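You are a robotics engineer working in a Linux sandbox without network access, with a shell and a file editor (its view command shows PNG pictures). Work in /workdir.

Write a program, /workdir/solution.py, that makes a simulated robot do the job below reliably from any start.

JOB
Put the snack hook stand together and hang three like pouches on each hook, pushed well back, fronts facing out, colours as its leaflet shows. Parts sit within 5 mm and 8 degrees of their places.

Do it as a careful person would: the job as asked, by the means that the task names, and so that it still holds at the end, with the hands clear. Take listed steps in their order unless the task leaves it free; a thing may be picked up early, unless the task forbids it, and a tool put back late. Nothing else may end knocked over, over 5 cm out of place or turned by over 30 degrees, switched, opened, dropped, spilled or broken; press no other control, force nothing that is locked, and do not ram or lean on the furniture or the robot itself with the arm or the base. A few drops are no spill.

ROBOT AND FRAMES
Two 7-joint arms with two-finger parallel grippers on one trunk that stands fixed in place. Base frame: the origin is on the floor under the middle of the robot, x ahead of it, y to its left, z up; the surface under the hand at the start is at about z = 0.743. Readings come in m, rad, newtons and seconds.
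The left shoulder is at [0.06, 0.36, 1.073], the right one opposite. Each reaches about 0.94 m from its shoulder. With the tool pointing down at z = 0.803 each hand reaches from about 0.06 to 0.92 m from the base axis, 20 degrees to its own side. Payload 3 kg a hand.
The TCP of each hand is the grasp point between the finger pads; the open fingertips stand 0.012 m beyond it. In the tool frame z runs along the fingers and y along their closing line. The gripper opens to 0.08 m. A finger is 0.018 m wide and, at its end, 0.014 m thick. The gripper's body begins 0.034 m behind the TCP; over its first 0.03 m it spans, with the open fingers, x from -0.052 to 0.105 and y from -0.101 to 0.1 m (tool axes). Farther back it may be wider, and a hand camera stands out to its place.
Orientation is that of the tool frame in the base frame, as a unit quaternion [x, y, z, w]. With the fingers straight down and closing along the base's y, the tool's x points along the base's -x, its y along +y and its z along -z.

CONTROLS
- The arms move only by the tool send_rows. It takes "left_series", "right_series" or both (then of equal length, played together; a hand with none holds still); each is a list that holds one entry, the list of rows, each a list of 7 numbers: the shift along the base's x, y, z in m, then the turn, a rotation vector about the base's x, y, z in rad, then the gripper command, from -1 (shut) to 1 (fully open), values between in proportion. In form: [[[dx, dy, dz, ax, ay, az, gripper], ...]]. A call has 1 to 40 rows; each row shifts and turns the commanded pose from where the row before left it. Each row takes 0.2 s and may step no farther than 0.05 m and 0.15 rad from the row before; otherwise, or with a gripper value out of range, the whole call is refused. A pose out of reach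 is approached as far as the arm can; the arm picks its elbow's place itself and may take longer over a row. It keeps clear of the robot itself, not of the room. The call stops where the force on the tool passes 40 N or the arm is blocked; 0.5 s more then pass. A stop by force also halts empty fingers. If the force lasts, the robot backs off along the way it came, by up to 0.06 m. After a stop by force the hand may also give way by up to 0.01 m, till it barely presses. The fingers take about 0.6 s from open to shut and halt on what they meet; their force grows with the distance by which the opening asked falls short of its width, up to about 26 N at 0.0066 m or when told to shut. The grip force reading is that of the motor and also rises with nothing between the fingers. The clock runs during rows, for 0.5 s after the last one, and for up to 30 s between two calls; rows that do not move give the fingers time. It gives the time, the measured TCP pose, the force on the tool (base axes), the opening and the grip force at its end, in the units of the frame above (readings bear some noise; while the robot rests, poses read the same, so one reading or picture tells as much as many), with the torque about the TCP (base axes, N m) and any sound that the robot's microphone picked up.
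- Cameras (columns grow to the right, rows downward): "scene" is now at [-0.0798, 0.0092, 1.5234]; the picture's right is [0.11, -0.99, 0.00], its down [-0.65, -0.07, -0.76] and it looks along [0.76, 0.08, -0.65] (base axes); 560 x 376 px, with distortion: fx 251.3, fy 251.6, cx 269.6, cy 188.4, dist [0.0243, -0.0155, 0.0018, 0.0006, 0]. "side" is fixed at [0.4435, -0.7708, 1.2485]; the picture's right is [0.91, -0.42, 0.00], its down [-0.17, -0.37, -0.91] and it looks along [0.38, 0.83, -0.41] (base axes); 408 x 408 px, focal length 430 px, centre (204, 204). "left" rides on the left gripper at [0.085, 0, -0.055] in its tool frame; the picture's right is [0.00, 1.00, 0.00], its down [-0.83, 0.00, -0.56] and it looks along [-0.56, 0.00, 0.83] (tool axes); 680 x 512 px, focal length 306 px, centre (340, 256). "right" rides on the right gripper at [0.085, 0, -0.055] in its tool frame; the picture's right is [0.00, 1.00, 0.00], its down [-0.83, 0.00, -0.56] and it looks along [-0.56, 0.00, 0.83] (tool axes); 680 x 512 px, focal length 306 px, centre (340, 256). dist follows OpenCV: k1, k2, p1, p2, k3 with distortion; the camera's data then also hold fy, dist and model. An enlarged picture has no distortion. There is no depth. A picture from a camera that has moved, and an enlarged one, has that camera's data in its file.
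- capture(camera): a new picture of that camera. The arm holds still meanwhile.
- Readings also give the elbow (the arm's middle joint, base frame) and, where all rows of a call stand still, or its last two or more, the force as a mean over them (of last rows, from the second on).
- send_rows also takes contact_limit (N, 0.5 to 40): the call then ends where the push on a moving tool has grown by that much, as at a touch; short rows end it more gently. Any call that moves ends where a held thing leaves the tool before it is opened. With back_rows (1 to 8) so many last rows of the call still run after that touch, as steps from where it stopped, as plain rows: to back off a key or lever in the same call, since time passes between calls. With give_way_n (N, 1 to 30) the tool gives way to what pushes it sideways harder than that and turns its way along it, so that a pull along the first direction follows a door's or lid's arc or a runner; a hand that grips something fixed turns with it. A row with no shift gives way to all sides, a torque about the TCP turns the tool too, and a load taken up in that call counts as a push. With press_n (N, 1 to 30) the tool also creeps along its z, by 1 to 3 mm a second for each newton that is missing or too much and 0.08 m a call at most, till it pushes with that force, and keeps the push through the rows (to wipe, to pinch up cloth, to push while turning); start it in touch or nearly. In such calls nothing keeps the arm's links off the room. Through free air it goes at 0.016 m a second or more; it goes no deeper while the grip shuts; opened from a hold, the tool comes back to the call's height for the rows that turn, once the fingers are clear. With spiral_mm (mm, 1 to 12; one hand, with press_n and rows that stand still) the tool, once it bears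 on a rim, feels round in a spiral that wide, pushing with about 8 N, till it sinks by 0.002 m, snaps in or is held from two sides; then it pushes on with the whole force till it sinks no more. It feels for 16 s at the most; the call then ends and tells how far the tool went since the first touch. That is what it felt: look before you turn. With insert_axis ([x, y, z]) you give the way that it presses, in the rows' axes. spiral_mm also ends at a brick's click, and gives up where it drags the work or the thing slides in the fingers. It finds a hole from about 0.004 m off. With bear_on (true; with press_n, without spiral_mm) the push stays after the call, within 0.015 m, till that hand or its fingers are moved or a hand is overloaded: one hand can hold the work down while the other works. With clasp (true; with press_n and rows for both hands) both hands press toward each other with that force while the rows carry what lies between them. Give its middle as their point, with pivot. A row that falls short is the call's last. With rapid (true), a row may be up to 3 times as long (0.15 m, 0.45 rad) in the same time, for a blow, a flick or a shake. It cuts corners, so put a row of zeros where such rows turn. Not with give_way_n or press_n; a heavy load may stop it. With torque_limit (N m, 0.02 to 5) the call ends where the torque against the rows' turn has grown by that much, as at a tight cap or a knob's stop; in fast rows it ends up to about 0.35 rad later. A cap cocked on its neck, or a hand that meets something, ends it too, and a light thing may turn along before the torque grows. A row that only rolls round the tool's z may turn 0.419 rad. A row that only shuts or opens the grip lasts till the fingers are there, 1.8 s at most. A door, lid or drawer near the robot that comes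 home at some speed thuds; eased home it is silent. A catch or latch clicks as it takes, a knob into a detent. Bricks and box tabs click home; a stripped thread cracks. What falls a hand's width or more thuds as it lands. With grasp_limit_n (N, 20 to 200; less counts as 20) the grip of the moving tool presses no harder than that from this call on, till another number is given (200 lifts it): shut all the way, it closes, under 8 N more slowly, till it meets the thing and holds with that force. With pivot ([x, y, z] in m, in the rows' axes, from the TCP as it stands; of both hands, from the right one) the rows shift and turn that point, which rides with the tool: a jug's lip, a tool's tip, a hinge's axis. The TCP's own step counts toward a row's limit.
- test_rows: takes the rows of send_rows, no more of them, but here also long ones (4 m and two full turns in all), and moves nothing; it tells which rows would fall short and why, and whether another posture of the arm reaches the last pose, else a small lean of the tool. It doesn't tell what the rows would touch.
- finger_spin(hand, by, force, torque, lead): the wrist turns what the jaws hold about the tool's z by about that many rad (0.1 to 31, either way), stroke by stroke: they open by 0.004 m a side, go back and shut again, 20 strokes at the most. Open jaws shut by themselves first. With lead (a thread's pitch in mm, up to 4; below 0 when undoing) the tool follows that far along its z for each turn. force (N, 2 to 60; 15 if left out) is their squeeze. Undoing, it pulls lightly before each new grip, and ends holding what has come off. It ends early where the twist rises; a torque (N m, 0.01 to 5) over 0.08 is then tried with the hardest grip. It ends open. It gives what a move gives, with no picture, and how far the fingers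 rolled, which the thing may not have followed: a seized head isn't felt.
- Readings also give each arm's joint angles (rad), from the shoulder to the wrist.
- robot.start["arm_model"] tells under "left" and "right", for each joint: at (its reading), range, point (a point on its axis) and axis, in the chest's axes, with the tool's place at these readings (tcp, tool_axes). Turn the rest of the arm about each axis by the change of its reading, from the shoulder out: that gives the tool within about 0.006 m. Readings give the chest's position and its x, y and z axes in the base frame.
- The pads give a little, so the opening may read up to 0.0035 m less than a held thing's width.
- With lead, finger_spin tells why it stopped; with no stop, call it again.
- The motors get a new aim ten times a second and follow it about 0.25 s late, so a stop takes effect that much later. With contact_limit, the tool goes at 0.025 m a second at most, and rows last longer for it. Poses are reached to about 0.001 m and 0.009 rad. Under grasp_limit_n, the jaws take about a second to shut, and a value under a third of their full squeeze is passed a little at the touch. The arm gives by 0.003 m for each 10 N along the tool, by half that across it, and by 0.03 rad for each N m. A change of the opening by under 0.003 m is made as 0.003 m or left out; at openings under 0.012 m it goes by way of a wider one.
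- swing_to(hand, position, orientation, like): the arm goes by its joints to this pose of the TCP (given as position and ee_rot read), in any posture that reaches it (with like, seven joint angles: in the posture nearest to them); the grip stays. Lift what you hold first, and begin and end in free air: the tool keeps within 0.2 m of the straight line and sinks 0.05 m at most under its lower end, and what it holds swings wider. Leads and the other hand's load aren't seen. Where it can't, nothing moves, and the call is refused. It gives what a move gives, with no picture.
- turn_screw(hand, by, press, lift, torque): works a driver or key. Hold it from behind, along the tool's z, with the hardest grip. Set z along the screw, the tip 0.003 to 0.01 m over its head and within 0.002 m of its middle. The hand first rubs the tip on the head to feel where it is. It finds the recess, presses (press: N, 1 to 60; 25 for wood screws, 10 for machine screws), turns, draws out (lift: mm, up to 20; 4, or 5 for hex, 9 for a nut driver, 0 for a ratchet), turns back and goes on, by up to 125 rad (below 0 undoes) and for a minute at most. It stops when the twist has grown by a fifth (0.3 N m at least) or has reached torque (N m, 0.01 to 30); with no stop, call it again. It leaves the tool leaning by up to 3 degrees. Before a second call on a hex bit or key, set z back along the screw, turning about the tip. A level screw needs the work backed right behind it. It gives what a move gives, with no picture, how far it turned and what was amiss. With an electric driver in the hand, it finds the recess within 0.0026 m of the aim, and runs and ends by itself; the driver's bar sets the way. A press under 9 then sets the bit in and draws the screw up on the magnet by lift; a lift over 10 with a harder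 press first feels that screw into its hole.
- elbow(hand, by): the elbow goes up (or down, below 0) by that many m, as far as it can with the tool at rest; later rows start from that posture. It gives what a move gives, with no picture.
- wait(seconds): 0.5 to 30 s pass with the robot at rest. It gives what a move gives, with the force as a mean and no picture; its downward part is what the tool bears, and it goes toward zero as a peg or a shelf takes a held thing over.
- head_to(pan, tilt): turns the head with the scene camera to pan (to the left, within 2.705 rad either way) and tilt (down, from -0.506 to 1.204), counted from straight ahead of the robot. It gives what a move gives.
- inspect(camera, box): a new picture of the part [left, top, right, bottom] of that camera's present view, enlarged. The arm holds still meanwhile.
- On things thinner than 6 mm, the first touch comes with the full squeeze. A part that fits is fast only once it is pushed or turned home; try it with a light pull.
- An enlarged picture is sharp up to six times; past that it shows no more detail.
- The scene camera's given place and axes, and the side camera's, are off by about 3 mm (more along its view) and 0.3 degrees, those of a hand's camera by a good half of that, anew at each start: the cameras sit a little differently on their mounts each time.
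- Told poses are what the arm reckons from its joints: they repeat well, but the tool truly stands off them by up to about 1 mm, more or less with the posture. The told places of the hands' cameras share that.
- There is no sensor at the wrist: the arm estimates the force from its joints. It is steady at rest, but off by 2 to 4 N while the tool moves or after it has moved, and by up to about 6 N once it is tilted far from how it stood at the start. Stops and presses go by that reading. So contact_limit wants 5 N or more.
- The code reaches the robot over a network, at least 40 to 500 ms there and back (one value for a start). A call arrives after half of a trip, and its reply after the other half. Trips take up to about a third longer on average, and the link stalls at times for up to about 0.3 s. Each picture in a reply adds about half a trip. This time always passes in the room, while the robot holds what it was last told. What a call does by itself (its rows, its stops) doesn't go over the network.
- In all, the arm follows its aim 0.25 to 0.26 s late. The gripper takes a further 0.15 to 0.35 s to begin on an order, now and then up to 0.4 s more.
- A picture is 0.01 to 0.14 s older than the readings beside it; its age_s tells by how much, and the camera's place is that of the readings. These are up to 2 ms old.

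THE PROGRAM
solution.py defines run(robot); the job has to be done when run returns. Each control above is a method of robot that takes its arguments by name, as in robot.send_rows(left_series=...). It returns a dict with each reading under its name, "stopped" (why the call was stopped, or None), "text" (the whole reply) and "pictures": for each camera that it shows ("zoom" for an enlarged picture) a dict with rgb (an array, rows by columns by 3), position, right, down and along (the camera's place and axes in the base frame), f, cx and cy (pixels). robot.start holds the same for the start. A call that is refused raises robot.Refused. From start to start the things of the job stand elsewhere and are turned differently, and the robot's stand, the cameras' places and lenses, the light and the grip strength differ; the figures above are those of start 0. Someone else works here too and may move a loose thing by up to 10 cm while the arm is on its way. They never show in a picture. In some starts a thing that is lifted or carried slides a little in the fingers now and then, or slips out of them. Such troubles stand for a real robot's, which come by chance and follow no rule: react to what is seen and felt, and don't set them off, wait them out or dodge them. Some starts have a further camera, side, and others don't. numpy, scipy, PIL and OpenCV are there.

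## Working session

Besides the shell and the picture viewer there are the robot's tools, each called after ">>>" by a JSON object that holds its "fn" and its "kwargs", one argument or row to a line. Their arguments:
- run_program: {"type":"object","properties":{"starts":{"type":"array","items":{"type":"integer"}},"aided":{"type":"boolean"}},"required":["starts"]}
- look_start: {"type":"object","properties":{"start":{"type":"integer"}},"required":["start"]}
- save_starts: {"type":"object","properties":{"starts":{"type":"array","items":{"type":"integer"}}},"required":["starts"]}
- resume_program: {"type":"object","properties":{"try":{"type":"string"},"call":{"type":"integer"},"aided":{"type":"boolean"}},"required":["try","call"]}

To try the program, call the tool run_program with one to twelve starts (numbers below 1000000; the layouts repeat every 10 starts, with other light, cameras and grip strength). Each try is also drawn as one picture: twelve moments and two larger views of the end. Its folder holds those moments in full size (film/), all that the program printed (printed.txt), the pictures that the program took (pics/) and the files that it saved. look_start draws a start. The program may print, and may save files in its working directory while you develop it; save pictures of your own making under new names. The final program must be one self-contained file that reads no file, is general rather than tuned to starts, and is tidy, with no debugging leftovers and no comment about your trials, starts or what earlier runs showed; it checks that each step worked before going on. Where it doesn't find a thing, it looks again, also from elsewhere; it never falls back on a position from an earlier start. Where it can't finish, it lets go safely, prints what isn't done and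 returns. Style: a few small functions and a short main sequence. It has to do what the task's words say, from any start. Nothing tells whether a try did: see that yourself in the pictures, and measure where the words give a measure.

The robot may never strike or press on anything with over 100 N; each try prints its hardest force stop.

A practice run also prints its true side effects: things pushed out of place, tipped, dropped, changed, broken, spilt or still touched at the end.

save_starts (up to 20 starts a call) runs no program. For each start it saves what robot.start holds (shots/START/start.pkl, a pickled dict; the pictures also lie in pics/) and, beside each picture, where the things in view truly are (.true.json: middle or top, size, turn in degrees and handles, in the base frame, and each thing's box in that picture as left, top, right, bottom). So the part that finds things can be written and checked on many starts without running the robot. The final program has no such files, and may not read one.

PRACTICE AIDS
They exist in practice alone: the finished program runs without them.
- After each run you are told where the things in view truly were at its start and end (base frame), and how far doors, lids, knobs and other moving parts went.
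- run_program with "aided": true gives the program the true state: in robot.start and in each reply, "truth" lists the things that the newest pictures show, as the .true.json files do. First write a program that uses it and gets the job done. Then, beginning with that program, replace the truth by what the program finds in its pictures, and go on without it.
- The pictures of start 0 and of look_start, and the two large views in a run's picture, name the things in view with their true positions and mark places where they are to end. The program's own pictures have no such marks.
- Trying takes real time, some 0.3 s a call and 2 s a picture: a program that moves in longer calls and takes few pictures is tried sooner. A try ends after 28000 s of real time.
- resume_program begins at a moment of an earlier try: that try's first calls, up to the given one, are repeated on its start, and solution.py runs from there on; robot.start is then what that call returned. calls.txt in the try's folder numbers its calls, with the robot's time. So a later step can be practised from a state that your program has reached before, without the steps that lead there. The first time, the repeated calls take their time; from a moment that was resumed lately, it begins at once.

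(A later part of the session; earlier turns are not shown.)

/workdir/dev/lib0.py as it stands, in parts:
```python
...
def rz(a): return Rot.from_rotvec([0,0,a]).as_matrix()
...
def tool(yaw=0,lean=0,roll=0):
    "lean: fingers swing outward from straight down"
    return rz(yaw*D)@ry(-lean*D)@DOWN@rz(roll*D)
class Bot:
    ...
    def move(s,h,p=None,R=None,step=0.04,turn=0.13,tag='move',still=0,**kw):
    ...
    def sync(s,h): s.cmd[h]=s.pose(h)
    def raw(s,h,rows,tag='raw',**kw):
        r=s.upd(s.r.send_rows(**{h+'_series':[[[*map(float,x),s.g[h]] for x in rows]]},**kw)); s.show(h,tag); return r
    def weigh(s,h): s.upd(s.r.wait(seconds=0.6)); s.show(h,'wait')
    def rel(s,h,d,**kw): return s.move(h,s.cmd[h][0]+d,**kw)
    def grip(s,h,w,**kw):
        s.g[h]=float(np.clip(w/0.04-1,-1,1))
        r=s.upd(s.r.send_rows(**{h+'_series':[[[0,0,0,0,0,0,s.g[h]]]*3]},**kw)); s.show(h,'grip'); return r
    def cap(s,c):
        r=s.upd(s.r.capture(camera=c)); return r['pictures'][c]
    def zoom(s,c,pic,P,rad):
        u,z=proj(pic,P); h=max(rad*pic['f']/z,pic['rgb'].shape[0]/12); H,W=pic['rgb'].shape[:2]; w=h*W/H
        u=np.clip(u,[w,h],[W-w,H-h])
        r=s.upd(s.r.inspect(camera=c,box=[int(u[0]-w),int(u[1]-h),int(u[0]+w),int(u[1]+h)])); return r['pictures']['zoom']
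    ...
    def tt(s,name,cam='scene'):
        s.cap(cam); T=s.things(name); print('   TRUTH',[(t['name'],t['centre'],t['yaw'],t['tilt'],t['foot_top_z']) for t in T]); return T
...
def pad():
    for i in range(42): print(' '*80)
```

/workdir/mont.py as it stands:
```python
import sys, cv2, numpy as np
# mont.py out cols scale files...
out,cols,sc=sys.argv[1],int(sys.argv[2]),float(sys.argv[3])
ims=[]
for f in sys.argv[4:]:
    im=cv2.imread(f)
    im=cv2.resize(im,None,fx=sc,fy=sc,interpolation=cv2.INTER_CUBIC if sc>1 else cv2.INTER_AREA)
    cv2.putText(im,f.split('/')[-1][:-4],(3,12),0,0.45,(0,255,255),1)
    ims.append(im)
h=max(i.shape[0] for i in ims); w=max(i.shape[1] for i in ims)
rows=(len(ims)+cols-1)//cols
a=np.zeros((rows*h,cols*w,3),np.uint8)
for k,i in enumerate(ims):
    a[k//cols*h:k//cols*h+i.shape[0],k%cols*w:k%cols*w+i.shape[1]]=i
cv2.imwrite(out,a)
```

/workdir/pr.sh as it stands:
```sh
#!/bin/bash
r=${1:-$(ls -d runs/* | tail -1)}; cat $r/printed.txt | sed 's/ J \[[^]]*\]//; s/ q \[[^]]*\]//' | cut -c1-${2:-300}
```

```bash
cd /workdir; cat >> dev/lib0.py <<'E'
def frame(t):
    c=np.array(t['centre']); c[2]=t['foot_top_z'][0]; return c,t['yaw']+90,rz((t['yaw']+90)*D)
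def slack(h,p,R):
    v=np.array([0.06,0.36 if h=='left' else -0.36,1.073])-(p-0.207*R[:,2]); a=v@R[:,2]
    return 0.719-np.hypot(a,np.sqrt(v@v-a*a)-0.088)
def least_lean(h,p,y,roll=0,lo=0,m=0.012):
    for l in range(lo,46):
        if slack(h,p,tool(y,l,roll))>m: break
    return l
E
cat > dev/e4.py <<'E'
def run(robot):
    b=Bot(robot)
    T=list(b.truth)
    g=lambda n:[t for t in T if n in t['name']]
    c,y,Rb=frame(g('base')[0]); z0=c[2]
    h='left'
    b.move(h,[0.65,0.15,1.0],tool(-90))
    P=c+Rb@[0.075+0.012,0.0,0.0145]
    R=tool(y,least_lean(h,P,y,180),180)
    b.move(h,P+[-0.02,0,0.1],R)
    b.move(h,P+[0,0,0.02],R)
    b.move(h,P-[0,0,0.005],R,step=0.002,contact_limit=5)
    b.move(h,P,R)
    b.rel(h,Rb@[-0.015,0,0],step=0.008)
    b.rel(h,Rb@[-0.01,0,-0.003],step=0.008)
    for i in range(4):
        P=b.cmd[h][0]+Rb@[-0.048,-0.004,0]
        b.move(h,P,tool(y,max(0,18-6*i),180),step=0.008); t=b.tt('base',h)[0]
    b.rel(h,Rb@[0.02,0,0.004]);b.rel(h,[0,0,0.3])
    b.move(h,[0.6,0.3,1.05],tool(-90)); b.move(h,[0.6,0.4,1.05],tool(0))
    c,y,Rb=frame(t)
    ups=sorted(g('upright'),key=lambda t:t['centre'][1])
    for u,s in zip(ups,(-1,1)):
        uc,uy,_=frame(u)
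        R=tool(uy,15); P=uc+[0,0,0.185]
        b.grip(h,0.04)
        b.move(h,P+[0,0,0.06],R); b.move(h,P,R,step=0.015); b.grip(h,0)
        b.rel(h,[0,0,0.06],step=0.01); b.weigh(h); b.tt('upright',h)
        P=c+Rb@[0.05,s*0.135,0.038+0.185]; R=tool(y,15)
        b.move(h,P+[0,0,0.04],R); b.move(h,P+[0,0,0.005],R,step=0.01); b.tt('upright',h)
        b.zoom(h,b.cap(h),P-[0,0,0.185],0.03)
        b.move(h,P-[0,0,0.035],R,step=0.003,contact_limit=8); b.tt('upright',h)
        b.raw(h,[[0]*6]*5,press_n=20,insert_axis=[0,0,-1]); b.tt('upright',h)
        b.grip(h,0.04); b.rel(h,[0,0,0.08]); b.sync(h); b.tt('upright',h)
    bc,by,_=frame(g('bar')[0])
    P=bc+[0,0,0.022]; R=tool(by,2)
    b.grip(h,0.03)
    b.move(h,P+[0,0,0.2],R); b.move(h,P+[0,0,0.04],R); b.move(h,P,R,step=0.01); b.grip(h,0); b.weigh(h)
    b.rel(h,[0,0,0.06],step=0.01); b.weigh(h);b.tt('bar',h)
    pad()
E
sed -i 's/R=tool(by,2)/R=tool(by,2,90)/' dev/e4.py
cat dev/lib0.py dev/e4.py > solution.py
```

```text
(no output)
```

>>> {"fn": "run_program", "kwargs": {
  "starts": [4],
  "aided": true
}}

```text
start 4: the program ran to its end; ended at 107 s after 66 calls; force stops 0; side effects: hook bar is still touched; picture: runs/007_start4/film.png
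truly, at the start (base frame, m): hook stand base middle [0.808, 0.138, 0.757], turned -90.0 degrees; square upright middle [0.734, 0.606, 0.85], turned -108.0 degrees; square upright middle [0.715, 0.549, 0.85], turned -108.0 degrees; cross bar middle [0.846, 0.477, 0.754], turned -81.0 degrees; display hook middle [0.67, 0.455, 0.771], turned -82.0 degrees; pea snack pouch middle [0.657, -0.177, 0.799], turned -88.0 degrees; pea snack pouch middle [0.715, -0.248, 0.799], turned -88.0 degrees; pea snack pouch middle [0.765, -0.101, 0.799], turned -88.0 degrees; display hook middle [0.677, 0.405, 0.771], turned -82.0 degrees; haw sweet pouch middle [0.66, -0.25, 0.799], turned -88.0 degrees; haw sweet pouch middle [0.71, -0.102, 0.799], turned -88.0 degrees; haw sweet pouch middle [0.767, -0.173, 0.799], turned -88.0 degrees; display hook middle [0.684, 0.356, 0.771], turned -82.0 degrees; peanut snack pouch middle [0.655, -0.104, 0.799], turned -88.0 degrees; peanut snack pouch middle [0.712, -0.175, 0.799], turned -88.0 degrees; peanut snack pouch middle [0.77, -0.246, 0.799], turned -88.0 degrees
truly, at the end (base frame, m): hook stand base middle [0.779, 0.138, 0.757], turned -90.0 degrees; square upright middle [0.828, 0.273, 0.846], turned -90.0 degrees; square upright middle [0.828, 0.003, 0.846], turned -90.0 degrees; cross bar middle [0.846, 0.477, 0.814], turned -81.0 degrees; display hook middle [0.67, 0.455, 0.771], turned -82.0 degrees; pea snack pouch middle [0.657, -0.177, 0.799], turned -88.0 degrees; pea snack pouch middle [0.715, -0.248, 0.799], turned -88.0 degrees; pea snack pouch middle [0.765, -0.101, 0.799], turned -88.0 degrees; display hook middle [0.677, 0.405, 0.771], turned -82.0 degrees; haw sweet pouch middle [0.66, -0.25, 0.799], turned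 -88.0 degrees; haw sweet pouch middle [0.71, -0.102, 0.799], turned -88.0 degrees; haw sweet pouch middle [0.767, -0.173, 0.799], turned -88.0 degrees; display hook middle [0.684, 0.356, 0.771], turned -82.0 degrees; peanut snack pouch middle [0.655, -0.104, 0.799], turned -88.0 degrees; peanut snack pouch middle [0.712, -0.175, 0.799], turned -88.0 degrees; peanut snack pouch middle [0.77, -0.246, 0.799], turned -88.0 degrees
```

```bash
cd /workdir; sed -i 's/| cut/| grep -v "^ *$" | sed "s\/{.stopped.*\/\/; s\/the force on the tool changed by as much.*\/touch\/" | cut/' pr.sh; ./pr.sh
```

```text
move t 3.3 left p [0.65, 0.1493, 0.9992] F [-1.5, -0.7, -0.1] T [-0.01, -0.26, -0.05] w 0.08 0.1   
move t 6.8 left p [0.8745, 0.1374, 0.8526] F [-1.8, 0.1, 1.2] T [0.04, -0.19, 0.0] w 0.08 0.1   
move t 8.2 left p [0.8945, 0.1379, 0.7727] F [0.7, 0.1, -0.9] T [-0.01, -0.12, -0.06] w 0.08 0.1   
move t 11.7 left p [0.895, 0.138, 0.7528] F [-0.3, -1.5, -1.2] T [0.11, -0.19, 0.12] w 0.08 0.0 STOP stopped in row 13 (left hand): touch
move t 12.6 left p [0.8951, 0.138, 0.7528] F [-0.3, -1.7, -1.3] T [0.12, -0.15, 0.12] w 0.08 0.1   
move t 13.7 left p [0.8839, 0.138, 0.7557] F [13.1, -1.2, 0.7] T [0.11, -0.26, 0.23] w 0.08 0.1   
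move t 14.9 left p [0.8759, 0.139, 0.7579] F [16.0, -0.5, 6.8] T [0.18, -0.29, 0.16] w 0.0799 0.1   
move t 17.0 left p [0.8255, 0.1336, 0.7602] F [5.9, 2.2, 14.1] T [0.14, 0.01, -0.06] w 0.08 0.0   
   TRUTH [('hook stand base', [0.78, 0.138, 0.757], -90.0, 0, [0.738, 0.776])]
move t 19.5 left p [0.7775, 0.1298, 0.7593] F [6.4, 1.6, 11.4] T [-0.03, -0.01, -0.07] w 0.08 0.1   
   TRUTH [('hook stand base', [0.779, 0.138, 0.757], -90.0, 0, [0.738, 0.776])]
move t 22.0 left p [0.7304, 0.1259, 0.7587] F [8.3, 0.4, 12.5] T [0.36, 0.09, -0.17] w 0.0799 0.2   
   TRUTH [('hook stand base', [0.779, 0.138, 0.757], -90.0, 0, [0.738, 0.776])]
move t 24.4 left p [0.6767, 0.1212, 0.7497] F [2.1, -1.1, 2.9] T [0.24, -0.04, -0.03] w 0.08 0.1   
   TRUTH [('hook stand base', [0.778, 0.138, 0.757], -90.0, 0, [0.738, 0.776])]
move t 25.7 left p [0.6945, 0.1208, 0.752] F [-7.3, 2.0, -2.6] T [-0.1, -0.22, -0.12] w 0.0799 0.0   
move t 28.1 left p [0.6965, 0.1213, 1.0534] F [-0.4, -1.5, -0.9] T [0.18, -0.1, -0.15] w 0.08 0.0   
move t 31.4 left p [0.5989, 0.2987, 1.0495] F [2.1, -0.8, -0.4] T [-0.02, 0.01, -0.19] w 0.08 0.1   
move t 34.7 left p [0.599, 0.3989, 1.0497] F [0.5, -1.4, -0.5] T [0.1, 0.06, -0.12] w 0.08 0.1   
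grip t 36.5 left p [0.599, 0.3987, 1.0496] F [0.4, -1.4, -0.5] T [0.14, 0.08, -0.12] w 0.04 0.1   
move t 38.4 left p [0.7139, 0.5486, 0.9944] F [-2.0, 1.5, -2.6] T [-0.28, -0.42, 0.01] w 0.04 0.2   
move t 40.1 left p [0.7141, 0.5479, 0.9344] F [-1.6, -0.4, 1.1] T [0.05, -0.17, 0.13] w 0.04 0.0   
grip t 41.8 left p [0.714, 0.5478, 0.9344] F [-1.0, -0.4, 0.3] T [0.07, -0.1, 0.15] w 0.016 29.9   
move t 44.0 left p [0.7139, 0.5478, 0.9942] F [-0.9, 1.5, -3.8] T [-0.18, -0.17, -0.11] w 0.016 29.9   
wait t 45.3 left p [0.7139, 0.5478, 0.9945] F [-1.0, 1.4, -3.7] T [-0.19, -0.16, -0.12] w 0.016 30.3   
   TRUTH [('square upright', [0.734, 0.606, 0.85], -108.0, 0, [0.75, 0.95]), ('square upright', [0.715, 0.547, 0.91], -108.0, 0, [0.81, 1.01])]
move t 50.5 left p [0.8252, 0.0019, 0.9997] F [-1.1, 0.5, -1.7] T [0.03, -0.19, -0.09] w 0.016 30.0   
move t 52.3 left p [0.8272, 0.0019, 0.9653] F [-0.8, -0.8, -0.7] T [0.09, -0.07, -0.1] w 0.016 30.2   
   TRUTH [('square upright', [0.734, 0.606, 0.85], -108.0, 0, [0.75, 0.95]), ('square upright', [0.828, 0.002, 0.881], -90.0, 0, [0.781, 0.981])]
move t 57.2 left p [0.8277, 0.0025, 0.9306] F [0.5, -0.5, 1.1] T [-0.03, 0.03, 0.0] w 0.016 30.2 STOP stopped in row 14 (left hand): touch
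   TRUTH [('square upright', [0.734, 0.606, 0.85], -108.0, 0, [0.75, 0.95]), ('square upright', [0.828, 0.002, 0.846], -90.0, 0, [0.746, 0.946])]
raw t 59.3 left p [0.8279, 0.0025, 0.9305] F [-0.7, 1.0, 19.2] T [0.13, 0.35, 0.02] w 0.016 30.1   
   TRUTH [('square upright', [0.734, 0.606, 0.85], -108.0, 0, [0.75, 0.95]), ('square upright', [0.828, 0.002, 0.846], -90.0, 0, [0.746, 0.946])]
grip t 61.9 left p [0.828, 0.0025, 0.9305] F [-0.1, -1.0, 0.5] T [0.04, -0.01, 0.03] w 0.04 0.0   
move t 63.1 left p [0.8261, 0.0023, 0.9968] F [-1.6, -1.9, 0.3] T [0.22, -0.17, -0.08] w 0.04 0.0   
   TRUTH [('square upright', [0.734, 0.606, 0.85], -108.0, 0, [0.75, 0.95]), ('square upright', [0.828, 0.003, 0.846], -90.0, 0, [0.746, 0.946])]
grip t 65.0 left p [0.8261, 0.0021, 0.9965] F [-1.4, -2.0, 0.3] T [0.2, -0.17, -0.05] w 0.04 0.1   
move t 69.2 left p [0.735, 0.6046, 0.9948] F [-0.2, -0.8, -1.5] T [0.01, -0.04, -0.04] w 0.04 0.0   
move t 70.9 left p [0.7344, 0.6048, 0.9347] F [-1.1, -0.1, 0.0] T [-0.1, -0.16, -0.07] w 0.04 0.1   
grip t 72.6 left p [0.7343, 0.6047, 0.9346] F [-0.9, -0.1, -0.2] T [-0.1, -0.14, -0.07] w 0.016 29.9   
move t 74.8 left p [0.7345, 0.6047, 0.9951] F [-0.1, 0.8, -4.8] T [-0.09, -0.13, -0.16] w 0.016 29.7   
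wait t 76.1 left p [0.7345, 0.6049, 0.9948] F [-0.1, 0.7, -4.8] T [-0.08, -0.15, -0.15] w 0.016 29.9   
   TRUTH [('square upright', [0.734, 0.605, 0.91], -108.0, 0, [0.81, 1.01]), ('square upright', [0.828, 0.003, 0.846], -90.0, 0, [0.746, 0.946])]
move t 79.1 left p [0.8288, 0.2719, 1.0008] F [-0.2, 0.7, -3.4] T [-0.18, -0.11, -0.07] w 0.016 29.6   
move t 80.6 left p [0.8282, 0.2721, 0.9658] F [-3.7, -0.9, -0.3] T [-0.1, -0.36, 0.07] w 0.016 30.2   
   TRUTH [('square upright', [0.827, 0.271, 0.882], -90.0, 0, [0.781, 0.982]), ('square upright', [0.828, 0.003, 0.846], -90.0, 0, [0.746, 0.946])]
move t 85.2 left p [0.8282, 0.2727, 0.9306] F [-0.7, 0.1, 6.3] T [0.09, -0.07, 0.0] w 0.016 30.4   
   TRUTH [('square upright', [0.827, 0.272, 0.846], -90.0, 1, [0.746, 0.946]), ('square upright', [0.828, 0.003, 0.846], -90.0, 0, [0.746, 0.946])]
raw t 87.3 left p [0.8292, 0.2728, 0.9305] F [-1.8, 0.5, 19.2] T [0.15, 0.05, -0.02] w 0.016 30.3   
   TRUTH [('square upright', [0.828, 0.272, 0.846], -90.0, 0, [0.746, 0.946]), ('square upright', [0.828, 0.003, 0.846], -90.0, 0, [0.746, 0.946])]
grip t 90.2 left p [0.8292, 0.2729, 0.9304] F [-0.6, -0.9, -0.6] T [0.13, -0.15, 0.03] w 0.04 0.0   
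move t 91.5 left p [0.8284, 0.2725, 0.997] F [-1.2, -0.9, -2.8] T [0.07, -0.26, -0.04] w 0.04 0.0   
   TRUTH [('square upright', [0.828, 0.273, 0.846], -90.0, 0, [0.746, 0.946]), ('square upright', [0.828, 0.003, 0.846], -90.0, 0, [0.746, 0.946])]
grip t 93.4 left p [0.8284, 0.2725, 0.9967] F [-1.2, -0.7, -2.6] T [0.07, -0.27, -0.05] w 0.03 0.0   
move t 96.5 left p [0.846, 0.4752, 0.9594] F [-0.1, 0.0, -0.9] T [-0.03, -0.01, -0.18] w 0.03 0.2   
move t 98.2 left p [0.8461, 0.4763, 0.7989] F [-1.5, 1.3, -1.0] T [-0.04, -0.07, -0.17] w 0.03 0.1   
move t 100.0 left p [0.846, 0.4761, 0.76] F [-1.2, -0.1, 0.6] T [-0.01, -0.21, -0.07] w 0.03 0.0   
grip t 101.7 left p [0.8458, 0.4762, 0.76] F [-1.2, 0.1, 0.9] T [-0.05, -0.14, -0.07] w 0.0048 30.3   
wait t 103.0 left p [0.8458, 0.4761, 0.76] F [-1.3, 0.2, 1.0] T [-0.07, -0.14, -0.06] w 0.0048 30.1   
move t 105.1 left p [0.8465, 0.4761, 0.8189] F [-0.7, 0.4, -4.0] T [-0.01, -0.13, -0.14] w 0.0048 30.3   
wait t 106.5 left p [0.8465, 0.476, 0.8193] F [-0.9, 0.4, -4.2] T [-0.02, -0.16, -0.14] w 0.0048 29.8   
   TRUTH [('cross bar', [0.846, 0.477, 0.814], -81.0, 2, [0.797, 0.83])]
```

```bash
cd /workdir; python3 - <<'E'
s=open('dev/e4.py').read()
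a=s.index("    b.move(h,P,R)\n    b.rel(h,Rb@[-0.015"); e=s.index("    b.move(h,[0.6,0.3,1.05]")
s=s[:a]+'''    l=least_lean(h,P,y,180)
    for i in range(3):
        l2=max(0,l-15); a=Rb@[0,(l-l2)*D,0]; l=l2
        d=Rb@[-0.066,-0.006,0]
        b.raw(h,[[0]*6]*2+[[*(d/16),*(a/16)]]*16,press_n=9,insert_axis=[0,0,-1]); t=b.tt('base',h)[0]
    b.raw(h,[[0.003,0,0.01,0,0,0]]*4+[[0,0,0.04,0,0,0]]*6); b.sync(h)
'''+s[e:]
s=s.replace("    pad()\n",'''    R=tool(y,2,90); P=c+Rb@[0.05,0,0.208+0.022]
    b.rel(h,[-0.02,0,0.2]); b.move(h,P+[0,0,0.03],R); b.move(h,P+[0,0,0.008],R,step=0.01); b.tt('bar'); b.tt('upright')
    p=b.cap(h); b.zoom(h,p,c+Rb@[0.05,-0.135,0.208],0.03)
    b.move(h,P-[0,0,0.03],R,step=0.003,contact_limit=8); b.tt('bar'); b.tt('upright')
    b.raw(h,[[0]*6]*5,press_n=15,insert_axis=[0,0,-1]); b.tt('bar')
    b.grip(h,0.03); b.rel(h,[0,0,0.06]); b.sync(h); b.tt('bar')
    pad()
''')
open('dev/e4.py','w').write(s)
E
cat dev/lib0.py dev/e4.py > solution.py
```

```text
(no output)
```

>>> {"fn": "run_program", "kwargs": {
  "starts": [4],
  "aided": true
}}

```text
start 4: the program ran to its end; ended at 125 s after 75 calls; force stops 0; side effects: none; picture: runs/008_start4/film.png
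truly, at the start (base frame, m): hook stand base middle [0.808, 0.138, 0.757], turned -90.0 degrees; square upright middle [0.734, 0.606, 0.85], turned -108.0 degrees; square upright middle [0.715, 0.549, 0.85], turned -108.0 degrees; cross bar middle [0.846, 0.477, 0.754], turned -81.0 degrees; display hook middle [0.67, 0.455, 0.771], turned -82.0 degrees; pea snack pouch middle [0.657, -0.177, 0.799], turned -88.0 degrees; pea snack pouch middle [0.715, -0.248, 0.799], turned -88.0 degrees; pea snack pouch middle [0.765, -0.101, 0.799], turned -88.0 degrees; display hook middle [0.677, 0.405, 0.771], turned -82.0 degrees; haw sweet pouch middle [0.66, -0.25, 0.799], turned -88.0 degrees; haw sweet pouch middle [0.71, -0.102, 0.799], turned -88.0 degrees; haw sweet pouch middle [0.767, -0.173, 0.799], turned -88.0 degrees; display hook middle [0.684, 0.356, 0.771], turned -82.0 degrees; peanut snack pouch middle [0.655, -0.104, 0.799], turned -88.0 degrees; peanut snack pouch middle [0.712, -0.175, 0.799], turned -88.0 degrees; peanut snack pouch middle [0.77, -0.246, 0.799], turned -88.0 degrees
truly, at the end (base frame, m): hook stand base middle [0.779, 0.138, 0.757], turned -90.0 degrees; square upright middle [0.829, 0.273, 0.846], turned -90.0 degrees; square upright middle [0.828, 0.003, 0.846], turned -90.0 degrees; cross bar middle [0.828, 0.137, 0.938], turned -90.0 degrees; display hook middle [0.67, 0.455, 0.771], turned -82.0 degrees; pea snack pouch middle [0.657, -0.177, 0.799], turned -88.0 degrees; pea snack pouch middle [0.715, -0.248, 0.799], turned -88.0 degrees; pea snack pouch middle [0.765, -0.101, 0.799], turned -88.0 degrees; display hook middle [0.677, 0.405, 0.771], turned -82.0 degrees; haw sweet pouch middle [0.66, -0.25, 0.799], turned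 -88.0 degrees; haw sweet pouch middle [0.71, -0.102, 0.799], turned -88.0 degrees; haw sweet pouch middle [0.767, -0.173, 0.799], turned -88.0 degrees; display hook middle [0.684, 0.356, 0.771], turned -82.0 degrees; peanut snack pouch middle [0.655, -0.104, 0.799], turned -88.0 degrees; peanut snack pouch middle [0.712, -0.175, 0.799], turned -88.0 degrees; peanut snack pouch middle [0.77, -0.246, 0.799], turned -88.0 degrees
```

```bash
cd /workdir; ./pr.sh | sed -n '4,12p'; ./pr.sh | tail -22
```

```text
move t 11.5 left p [0.8948, 0.138, 0.7529] F [-1.6, -2.2, 0.7] T [0.22, -0.13, 0.18] w 0.08 0.1 STOP stopped in row 13 (left hand): touch
raw t 15.8 left p [0.8333, 0.1315, 0.7599] F [5.9, 2.9, 11.0] T [0.06, -0.15, -0.07] w 0.08 0.1   
   TRUTH [('hook stand base', [0.779, 0.138, 0.757], -90.0, 0, [0.738, 0.776])]
raw t 20.5 left p [0.7676, 0.1255, 0.7583] F [5.0, 0.4, 11.9] T [-0.29, -0.03, 0.0] w 0.08 0.1   
   TRUTH [('hook stand base', [0.779, 0.138, 0.757], -90.0, 0, [0.738, 0.776])]
raw t 25.2 left p [0.7027, 0.1189, 0.7578] F [7.9, 0.3, 10.0] T [0.65, -0.05, -0.37] w 0.08 0.4   
   TRUTH [('hook stand base', [0.779, 0.138, 0.757], -90.0, 0, [0.738, 0.776])]
raw t 28.3 left p [0.7097, 0.1188, 1.0317] F [-1.0, -1.4, -1.7] T [0.14, -0.17, -0.09] w 0.08 0.0   
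move t 31.6 left p [0.6005, 0.2996, 1.05] F [0.7, -0.6, -1.4] T [-0.05, -0.06, -0.18] w 0.08 0.0   
grip t 94.2 left p [0.8298, 0.2721, 0.999] F [-1.2, 0.2, -1.8] T [-0.04, -0.33, 0.01] w 0.03 0.1   
move t 97.1 left p [0.8457, 0.4772, 0.9601] F [-0.1, -0.4, -2.9] T [0.1, -0.06, -0.17] w 0.03 0.0   
move t 98.8 left p [0.8459, 0.4762, 0.7997] F [-0.2, 1.9, -1.6] T [-0.15, -0.04, -0.16] w 0.03 0.1   
move t 100.5 left p [0.8458, 0.4766, 0.7607] F [-1.6, 2.1, 0.2] T [-0.21, -0.18, -0.01] w 0.03 0.1   
grip t 102.2 left p [0.8457, 0.4769, 0.761] F [-1.9, 2.2, 0.9] T [-0.25, -0.17, 0.0] w 0.0048 30.1   
wait t 103.5 left p [0.8457, 0.4769, 0.761] F [-2.0, 2.3, 0.9] T [-0.23, -0.17, -0.02] w 0.0048 30.1   
move t 105.7 left p [0.8461, 0.4768, 0.8203] F [-1.1, -1.0, -2.8] T [0.12, -0.17, -0.01] w 0.0048 30.3   
wait t 107.0 left p [0.8461, 0.4767, 0.8202] F [-1.2, -1.2, -2.3] T [0.13, -0.17, -0.02] w 0.0048 30.0   
   TRUTH [('cross bar', [0.846, 0.477, 0.813], -81.0, 2, [0.797, 0.83])]
move t 109.3 left p [0.8261, 0.4768, 1.0195] F [-0.6, 1.5, -3.2] T [-0.19, -0.09, -0.05] w 0.0048 29.8   
move t 111.8 left p [0.8289, 0.1377, 0.9989] F [-1.1, 1.8, -2.2] T [-0.21, -0.18, -0.11] w 0.0048 29.8   
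move t 113.3 left p [0.8291, 0.1376, 0.9774] F [-0.4, 0.0, -2.7] T [-0.03, 0.07, -0.17] w 0.0048 30.3   
   TRUTH [('cross bar', [0.829, 0.138, 0.97], -90.0, 2, [0.953, 0.987])]
   TRUTH [('square upright', [0.829, 0.273, 0.846], -90.0, 0, [0.746, 0.946]), ('square upright', [0.828, 0.003, 0.846], -90.0, 0, [0.746, 0.946])]
move t 118.2 left p [0.8294, 0.137, 0.945] F [-0.3, -0.2, -0.5] T [-0.07, -0.01, -0.15] w 0.0048 30.5 STOP stopped in row 13 (left hand): touch
   TRUTH [('cross bar', [0.829, 0.137, 0.938], -90.0, 2, [0.922, 0.955])]
   TRUTH [('square upright', [0.829, 0.273, 0.846], -90.0, 0, [0.746, 0.946]), ('square upright', [0.829, 0.003, 0.846], -90.0, 1, [0.746, 0.946])]
raw t 120.6 left p [0.83, 0.1372, 0.9447] F [-2.2, -0.9, 14.1] T [0.08, 0.09, -0.23] w 0.0048 29.9   
   TRUTH [('cross bar', [0.83, 0.137, 0.938], -90.0, 2, [0.922, 0.954])]
grip t 123.3 left p [0.8307, 0.1374, 0.9447] F [-1.2, 0.1, -1.5] T [0.01, -0.09, -0.14] w 0.0298 0.1   
move t 124.5 left p [0.8295, 0.138, 0.9932] F [0.6, -0.6, -2.5] T [0.02, 0.07, -0.1] w 0.0298 0.1   
   TRUTH [('cross bar', [0.828, 0.137, 0.938], -90.0, 0, [0.922, 0.954])]
```

```bash
cd /workdir; r=runs/008_start4; ls $r/pics/*.png | head -8; ls $r/film; python3 mont.py v/a.png 2 1 $(ls $r/pics/*.png | sed -n '5p') $(ls $r/film/*.png | sed -n '2p;3p;12p')
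```

```text
runs/008_start4/pics/000_left.png
runs/008_start4/pics/000_right.png
runs/008_start4/pics/000_scene.png
runs/008_start4/pics/000_side.png
runs/008_start4/pics/008_left.png
runs/008_start4/pics/010_left.png
runs/008_start4/pics/013_left.png
runs/008_start4/pics/026_left.png
00_0s.png
01_16s.png
02_32s.png
03_50s.png
04_63s.png
05_74s.png
06_87s.png
07_97s.png
08_109s.png
09_118s.png
10_121s.png
11_125s.png
```

View /workdir/v/a.png

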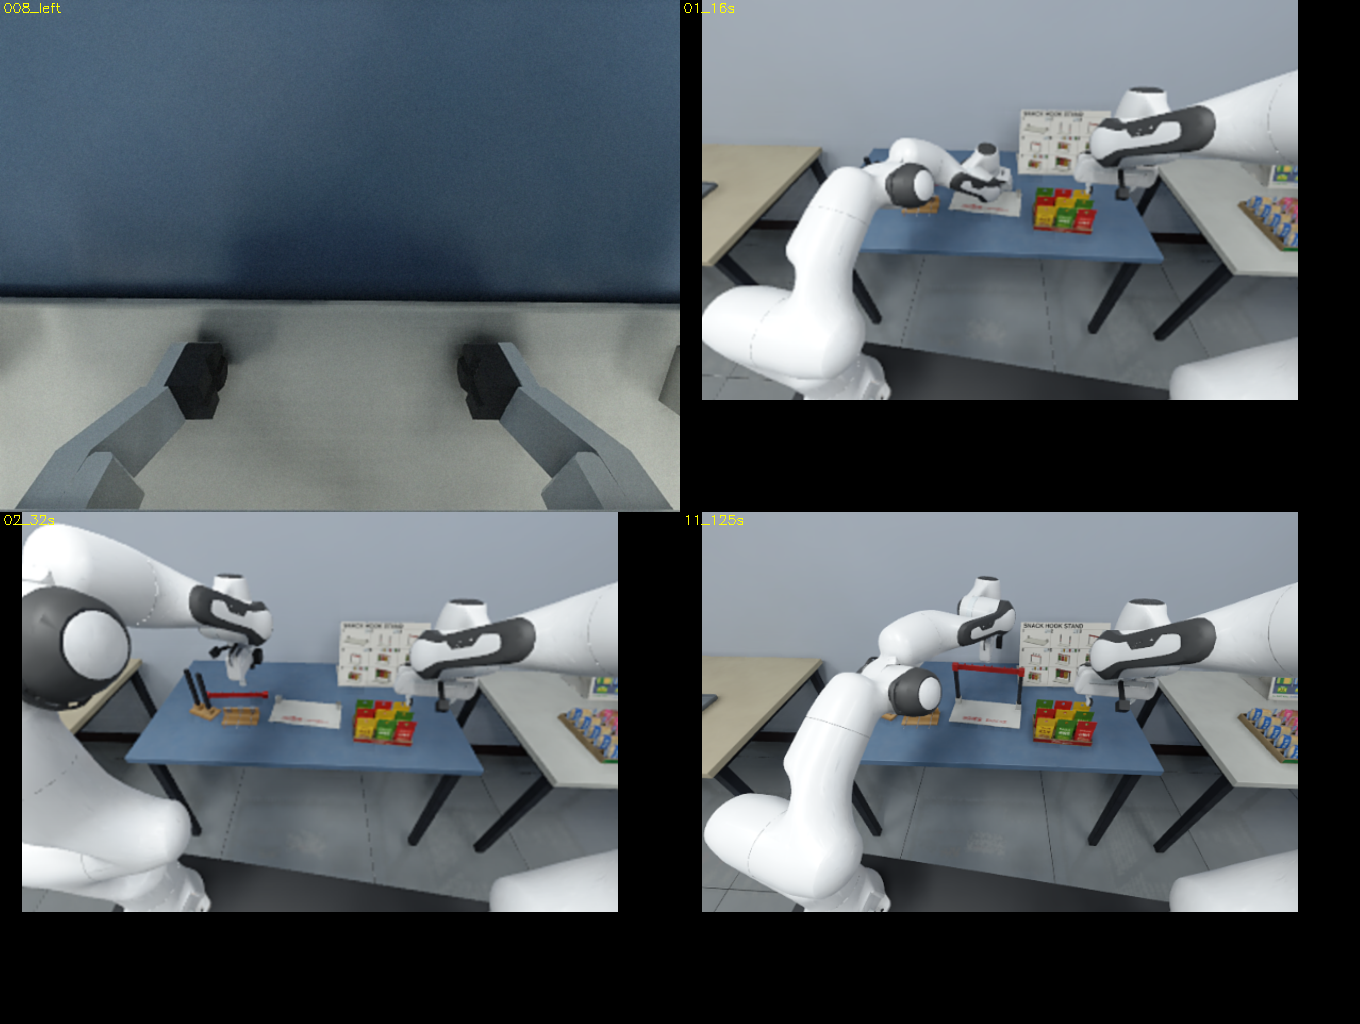

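```bash
cd /workdir; cat > dev/e5.py <<'E'
def run(robot):
    b=Bot(robot)
    T=list(b.truth)
    g=lambda n:[t for t in T if n in t['name']]
    t=g('base')[0]
    h='left'
    b.move(h,[0.65,0.15,1.0],tool(-90))
    for k,(press,n,L) in enumerate([(14,5,0.01),(14,3,0.01),(8,4,0.02),(6,3,0.02)]):
        c,y,Rb=frame(t); z0=c[2]
        P=c+Rb@[0.075+0.016,0.0,0.0145]
        l=least_lean(h,P,y,180,lo=-8); print('lean',l)
        R=tool(y,l,180)
        b.move(h,P+[0,0,0.05],R)
        b.move(h,P+[0,0,0.004],R)
        b.raw(h,[[0]*6]*6,press_n=press,insert_axis=[0,0,-1],bear_on=True)
        for i in range(n):
            d=Rb@[-L,0,0]
            b.raw(h,[[*(d/6),0,0,0]]*6,press_n=press,insert_axis=[0,0,-1],bear_on=True); t=b.tt('base',h)[0]
        b.raw(h,[[0.003,0,0.01,0,0,0]]*6); b.sync(h)
    pad()
E
cat dev/lib0.py dev/e5.py > solution.py
```

```text
(no output)
```

>>> {"fn": "run_program", "kwargs": {
  "starts": [4],
  "aided": true
}}

```text
start 4: the program ran to its end; ended at 65 s after 47 calls; force stops 0; side effects: none; picture: runs/009_start4/film.png
truly, at the start (base frame, m): hook stand base middle [0.808, 0.138, 0.757], turned -90.0 degrees; square upright middle [0.734, 0.606, 0.85], turned -108.0 degrees; square upright middle [0.715, 0.549, 0.85], turned -108.0 degrees; cross bar middle [0.846, 0.477, 0.754], turned -81.0 degrees; display hook middle [0.67, 0.455, 0.771], turned -82.0 degrees; pea snack pouch middle [0.657, -0.177, 0.799], turned -88.0 degrees; pea snack pouch middle [0.715, -0.248, 0.799], turned -88.0 degrees; pea snack pouch middle [0.765, -0.101, 0.799], turned -88.0 degrees; display hook middle [0.677, 0.405, 0.771], turned -82.0 degrees; haw sweet pouch middle [0.66, -0.25, 0.799], turned -88.0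 degrees; haw sweet pouch middle [0.71, -0.102, 0.799], turned -88.0 degrees; haw sweet pouch middle [0.767, -0.173, 0.799], turned -88.0 degrees; display hook middle [0.684, 0.356, 0.771], turned -82.0 degrees; peanut snack pouch middle [0.655, -0.104, 0.799], turned -88.0 degrees; peanut snack pouch middle [0.712, -0.175, 0.799], turned -88.0 degrees; peanut snack pouch middle [0.77, -0.246, 0.799], turned -88.0 degrees
truly, at the end (base frame, m): hook stand base middle [0.662, 0.139, 0.757], turned -90.0 degrees; square upright middle [0.734, 0.606, 0.85], turned -108.0 degrees; square upright middle [0.715, 0.549, 0.85], turned -108.0 degrees; cross bar middle [0.846, 0.477, 0.754], turned -81.0 degrees; display hook middle [0.67, 0.455, 0.771], turned -82.0 degrees; pea snack pouch middle [0.657, -0.177, 0.799], turned -88.0 degrees; pea snack pouch middle [0.715, -0.248, 0.799], turned -88.0 degrees; pea snack pouch middle [0.765, -0.101, 0.799], turned -88.0 degrees; display hook middle [0.677, 0.405, 0.771], turned -82.0 degrees; haw sweet pouch middle [0.66, -0.25, 0.799], turned -88.0 degrees; haw sweet pouch middle [0.71, -0.102, 0.799], turned -88.0 degrees; haw sweet pouch middle [0.767, -0.173, 0.799], turned -88.0 degrees; display hook middle [0.684, 0.356, 0.771], turned -82.0 degrees; peanut snack pouch middle [0.655, -0.104, 0.799], turned -88.0 degrees; peanut snack pouch middle [0.712, -0.175, 0.799], turned -88.0 degrees; peanut snack pouch middle [0.77, -0.246, 0.799], turned -88.0 degrees
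```

```bash
cd /workdir; ./pr.sh | sed 's/w 0.0.*//; s/hook stand base//'
```

```text
move t 3.3 left p [0.6497, 0.149, 0.9997] F [-1.7, -1.3, -0.7] T [0.02, -0.28, -0.07] 
lean 37
move t 6.8 left p [0.8987, 0.1377, 0.8017] F [-1.9, 0.2, 0.9] T [0.04, -0.2, 0.03] 
move t 7.9 left p [0.8996, 0.1375, 0.7571] F [-2.2, 0.4, 0.7] T [-0.12, -0.2, -0.01] 
raw t 9.8 left p [0.8995, 0.1368, 0.7529] F [-8.1, 2.2, 14.2] T [0.03, -0.15, 0.05] 
raw t 11.8 left p [0.8949, 0.1376, 0.7527] F [12.5, 0.0, 13.7] T [0.25, -0.38, -0.2] 
   TRUTH [('', [0.808, 0.138, 0.757], -90.0, 0, [0.738, 0.776])]
raw t 14.0 left p [0.8867, 0.1382, 0.7531] F [19.3, -0.2, 13.8] T [0.29, -0.15, -0.05] 
   TRUTH [('', [0.806, 0.138, 0.757], -90.0, 0, [0.738, 0.776])]
raw t 16.3 left p [0.8783, 0.139, 0.7541] F [23.2, 1.4, 15.7] T [0.22, -0.1, -0.01] 
   TRUTH [('', [0.799, 0.139, 0.757], -90.0, 0, [0.738, 0.776])]
raw t 18.6 left p [0.8675, 0.1389, 0.7556] F [22.5, 0.5, 14.5] T [0.05, -0.15, -0.16] 
   TRUTH [('', [0.789, 0.138, 0.757], -90.0, 0, [0.738, 0.776])]
raw t 20.9 left p [0.8577, 0.1391, 0.7571] F [21.4, 0.8, 18.0] T [0.26, -0.13, 0.0] 
   TRUTH [('', [0.781, 0.138, 0.757], -90.0, 0, [0.738, 0.776])]
raw t 23.2 left p [0.8658, 0.1377, 0.8035] F [-3.3, -0.7, -1.1] T [0.05, -0.35, 0.06] 
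lean 21
move t 24.5 left p [0.8724, 0.1378, 0.8024] F [-1.5, -1.5, 0.5] T [0.16, -0.24, 0.08] 
move t 25.6 left p [0.872, 0.1374, 0.7557] F [-1.1, 0.3, -0.3] T [0.01, -0.17, -0.04] 
raw t 27.6 left p [0.8729, 0.1365, 0.7522] F [-9.6, 0.5, 14.7] T [0.07, -0.07, 0.05] 
raw t 29.5 left p [0.8682, 0.138, 0.7523] F [10.6, -2.4, 12.6] T [0.3, -0.27, -0.11] 
   TRUTH [('', [0.779, 0.138, 0.757], -90.0, 0, [0.738, 0.776])]
raw t 31.8 left p [0.8606, 0.1388, 0.7524] F [20.5, -2.1, 13.3] T [0.2, -0.16, -0.08] 
   TRUTH [('', [0.779, 0.139, 0.757], -90.0, 0, [0.738, 0.776])]
raw t 34.1 left p [0.8515, 0.1399, 0.753] F [22.9, 1.0, 13.9] T [0.03, -0.08, 0.01] 
   TRUTH [('', [0.77, 0.139, 0.757], -90.0, 0, [0.738, 0.776])]
raw t 36.4 left p [0.8596, 0.1379, 0.7975] F [-1.3, 1.1, -2.8] T [-0.17, -0.26, -0.14] 
lean 16
move t 37.4 left p [0.861, 0.1392, 0.8026] F [-1.6, 0.1, -0.1] T [0.04, -0.21, -0.09] 
move t 38.7 left p [0.8609, 0.1394, 0.7569] F [-0.5, 0.2, -0.6] T [-0.06, -0.1, -0.08] 
raw t 40.6 left p [0.8612, 0.1381, 0.7519] F [-4.5, 1.5, 7.9] T [-0.36, 0.03, -0.17] 
raw t 42.6 left p [0.8477, 0.14, 0.7523] F [16.9, 0.7, 6.6] T [-0.01, -0.1, -0.09] 
   TRUTH [('', [0.766, 0.139, 0.757], -90.0, 0, [0.738, 0.776])]
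raw t 44.9 left p [0.8296, 0.1406, 0.7543] F [20.6, 1.3, 10.8] T [-0.03, -0.04, 0.02] 
   TRUTH [('', [0.748, 0.139, 0.757], -90.0, 0, [0.738, 0.776])]
raw t 47.2 left p [0.8102, 0.141, 0.7578] F [21.2, -1.2, 12.4] T [0.23, -0.05, 0.0] 
   TRUTH [('', [0.73, 0.139, 0.757], -90.0, 0, [0.738, 0.776])]
raw t 49.4 left p [0.7895, 0.1404, 0.7583] F [18.2, 0.5, 10.6] T [0.02, -0.22, -0.06] 
   TRUTH [('', [0.709, 0.139, 0.757], -90.0, 0, [0.738, 0.776])]
raw t 51.7 left p [0.7993, 0.1399, 0.8102] F [-0.9, 0.2, -2.7] T [-0.02, -0.19, -0.09] 
lean -4
move t 53.2 left p [0.8002, 0.1384, 0.8021] F [-1.7, -0.1, -0.2] T [0.02, -0.2, -0.09] 
move t 54.3 left p [0.7999, 0.1381, 0.7563] F [-0.1, -0.9, -1.1] T [0.06, 0.06, -0.08] 
raw t 56.3 left p [0.7999, 0.1381, 0.7504] F [-4.7, 0.9, 6.3] T [-0.09, 0.0, -0.1] 
raw t 58.2 left p [0.7865, 0.1393, 0.7504] F [15.6, 3.0, 3.8] T [-0.32, -0.03, 0.01] 
   TRUTH [('', [0.702, 0.139, 0.757], -90.0, 0, [0.738, 0.776])]
raw t 60.5 left p [0.7672, 0.1386, 0.7501] F [13.0, -0.5, 7.0] T [0.08, -0.16, -0.06] 
   TRUTH [('', [0.683, 0.139, 0.757], -90.0, 0, [0.738, 0.776])]
raw t 62.8 left p [0.747, 0.139, 0.7502] F [14.2, 1.1, 7.2] T [-0.14, 0.09, -0.09] 
   TRUTH [('', [0.662, 0.139, 0.757], -90.0, 0, [0.738, 0.776])]
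raw t 65.1 left p [0.7585, 0.1385, 0.8043] F [-3.0, 0.7, -2.7] T [-0.07, -0.29, -0.14] 
```

```bash
cd /workdir; cat > dev/e6.py <<'E'
def run(robot):
    b=Bot(robot); h='left'
    t=b.tt('base')[0]; T=list(b.truth)
    g=lambda n:[t for t in T if n in t['name']]
    c,y,Rb=frame(t); z0=c[2]
    P=c+Rb@[0.075+0.016,0.0,0.0135]; R=tool(y,-5,180)
    b.move(h,P+[0,0,0.02],R); b.move(h,P,R,step=0.005)
    b.move(h,P+[-0.07,-0.012,-0.002],tool(y+5,-5,180),step=0.006); t=b.tt('base',h)[0]
    b.rel(h,Rb@[0.015,0,0.004]);b.rel(h,[0,0,0.3])
    b.move(h,[0.6,0.3,1.05],tool(-90)); b.move(h,[0.6,0.4,1.05],tool(0))
    c,y,Rb=frame(t)
    ups=sorted(g('upright'),key=lambda t:t['centre'][1])
    for u,s in zip(ups,(-1,1)):
        uc,uy,_=frame(u)
        R=tool(uy,15); P=uc+[0,0,0.185]
        b.grip(h,0.04)
        b.move(h,P+[0,0,0.06],R); b.move(h,P,R,step=0.015); b.grip(h,0)
        b.rel(h,[0,0,0.06],step=0.01)
        P=c+Rb@[0.05,s*0.135,0.038+0.185]; R=tool(y,15)
        b.move(h,P+[0,0,0.04],R); b.move(h,P+[0,0,0.005],R,step=0.01)
        b.move(h,P-[0,0,0.035],R,step=0.003,contact_limit=8); b.tt('upright',h)
        b.grip(h,0.04); b.rel(h,[0,0,0.08]); b.sync(h)
    bc,by,_=frame(g('bar')[0])
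    P=bc+[0,0,0.022]; R=tool(by,2,90)
    b.grip(h,0.03)
    b.move(h,P+[0,0,0.25],R); b.move(h,P+[0,0,0.04],R); b.move(h,P,R,step=0.01); b.grip(h,0)
    b.rel(h,[0,0,0.06],step=0.01)
    R=tool(y,0,90); P=c+Rb@[0.05,0,0.208+0.022]
    b.rel(h,[-0.02,0,0.2]); b.move(h,P+[0,0,0.03],R); b.move(h,P+[0,0,0.008],R,step=0.01)
    b.move(h,P-[0,0,0.03],R,step=0.003,contact_limit=8)
    b.grip(h,0.03); b.rel(h,[0,0,0.06]); b.sync(h); bc,by,Rr=frame(b.tt('bar')[0])
    hooks=sorted(g('display'),key=lambda t:t['centre'][1])
    for k,s in zip(hooks,(-1,0,1)):
        kc,ky,Rk=frame(k); kc[2]=z0
        P=kc+Rk@[0.050,0,0.049-0.002]; R=tool(ky,0,90)
        b.move(h,P+[0,0,0.24],R); b.move(h,P+[0,0,0.03],R); b.move(h,P,R,step=0.01); b.grip(h,0)
        b.rel(h,[0,0,0.04],step=0.008); b.rel(h,[0,0,0.2]); b.tt('display',h)
        P=bc+Rr@[0,s*0.08,0.026+0.001]; R=tool(by,0,90)
        b.move(h,P+[0,0,0.06],R); b.move(h,P+[0,0,0.036],R,step=0.01)
        b.zoom(h,b.cap(h),P+[0,0,0.01],0.03)
        b.move(h,P-[0,0,0.004],R,step=0.003,contact_limit=7); b.tt('display',h)
        b.grip(h,0.03); b.rel(h,[0,0,0.07]); b.sync(h); b.tt('display',h)
    b.move(h,[0.5,0.45,1.05],tool(0))
    pad()
E
cat dev/lib0.py dev/e6.py > solution.py; tail -2 runs/009_start4/calls.txt
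```

```text
46 63.0 s capture
47 65.1 s send_rows
```

>>> {"fn": "resume_program", "kwargs": {
  "try": "009_start4",
  "call": 47,
  "aided": true
}}

```text
start 4: the program ran to its end; ended at 221 s after 93 calls; force stops 0; side effects: none; picture: runs/010_start4/film.png
truly, at the start (base frame, m): hook stand base middle [0.808, 0.138, 0.757], turned -90.0 degrees; square upright middle [0.734, 0.606, 0.85], turned -108.0 degrees; square upright middle [0.715, 0.549, 0.85], turned -108.0 degrees; cross bar middle [0.846, 0.477, 0.754], turned -81.0 degrees; display hook middle [0.67, 0.455, 0.771], turned -82.0 degrees; pea snack pouch middle [0.657, -0.177, 0.799], turned -88.0 degrees; pea snack pouch middle [0.715, -0.248, 0.799], turned -88.0 degrees; pea snack pouch middle [0.765, -0.101, 0.799], turned -88.0 degrees; display hook middle [0.677, 0.405, 0.771], turned -82.0 degrees; haw sweet pouch middle [0.66, -0.25, 0.799], turned -88.0 degrees; haw sweet pouch middle [0.71, -0.102, 0.799], turned -88.0 degrees; haw sweet pouch middle [0.767, -0.173, 0.799], turned -88.0 degrees; display hook middle [0.684, 0.356, 0.771], turned -82.0 degrees; peanut snack pouch middle [0.655, -0.104, 0.799], turned -88.0 degrees; peanut snack pouch middle [0.712, -0.175, 0.799], turned -88.0 degrees; peanut snack pouch middle [0.77, -0.246, 0.799], turned -88.0 degrees
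truly, at the end (base frame, m): hook stand base middle [0.603, 0.136, 0.757], turned -86.0 degrees; square upright middle [0.642, 0.274, 0.846], turned -86.0 degrees; square upright middle [0.663, 0.005, 0.846], turned -86.0 degrees; cross bar middle [0.652, 0.139, 0.938], turned -86.0 degrees; display hook middle [0.597, 0.215, 0.936], turned -86.0 degrees; pea snack pouch middle [0.657, -0.177, 0.799], turned -88.0 degrees; pea snack pouch middle [0.715, -0.248, 0.799], turned -88.0 degrees; pea snack pouch middle [0.765, -0.101, 0.799], turned -88.0 degrees; display hook middle [0.603, 0.136, 0.936], turned -86.0 degrees; haw sweet pouch middle [0.66, -0.25, 0.799], turned -88.0 degrees; haw sweet pouch middle [0.71, -0.102, 0.799], turned -88.0 degrees; haw sweet pouch middle [0.767, -0.173, 0.799], turned -88.0 degrees; display hook middle [0.689, 0.049, 0.749], turned -86.0 degrees; peanut snack pouch middle [0.655, -0.104, 0.799], turned -88.0 degrees; peanut snack pouch middle [0.712, -0.175, 0.799], turned -88.0 degrees; peanut snack pouch middle [0.77, -0.246, 0.799], turned -88.0 degrees
```

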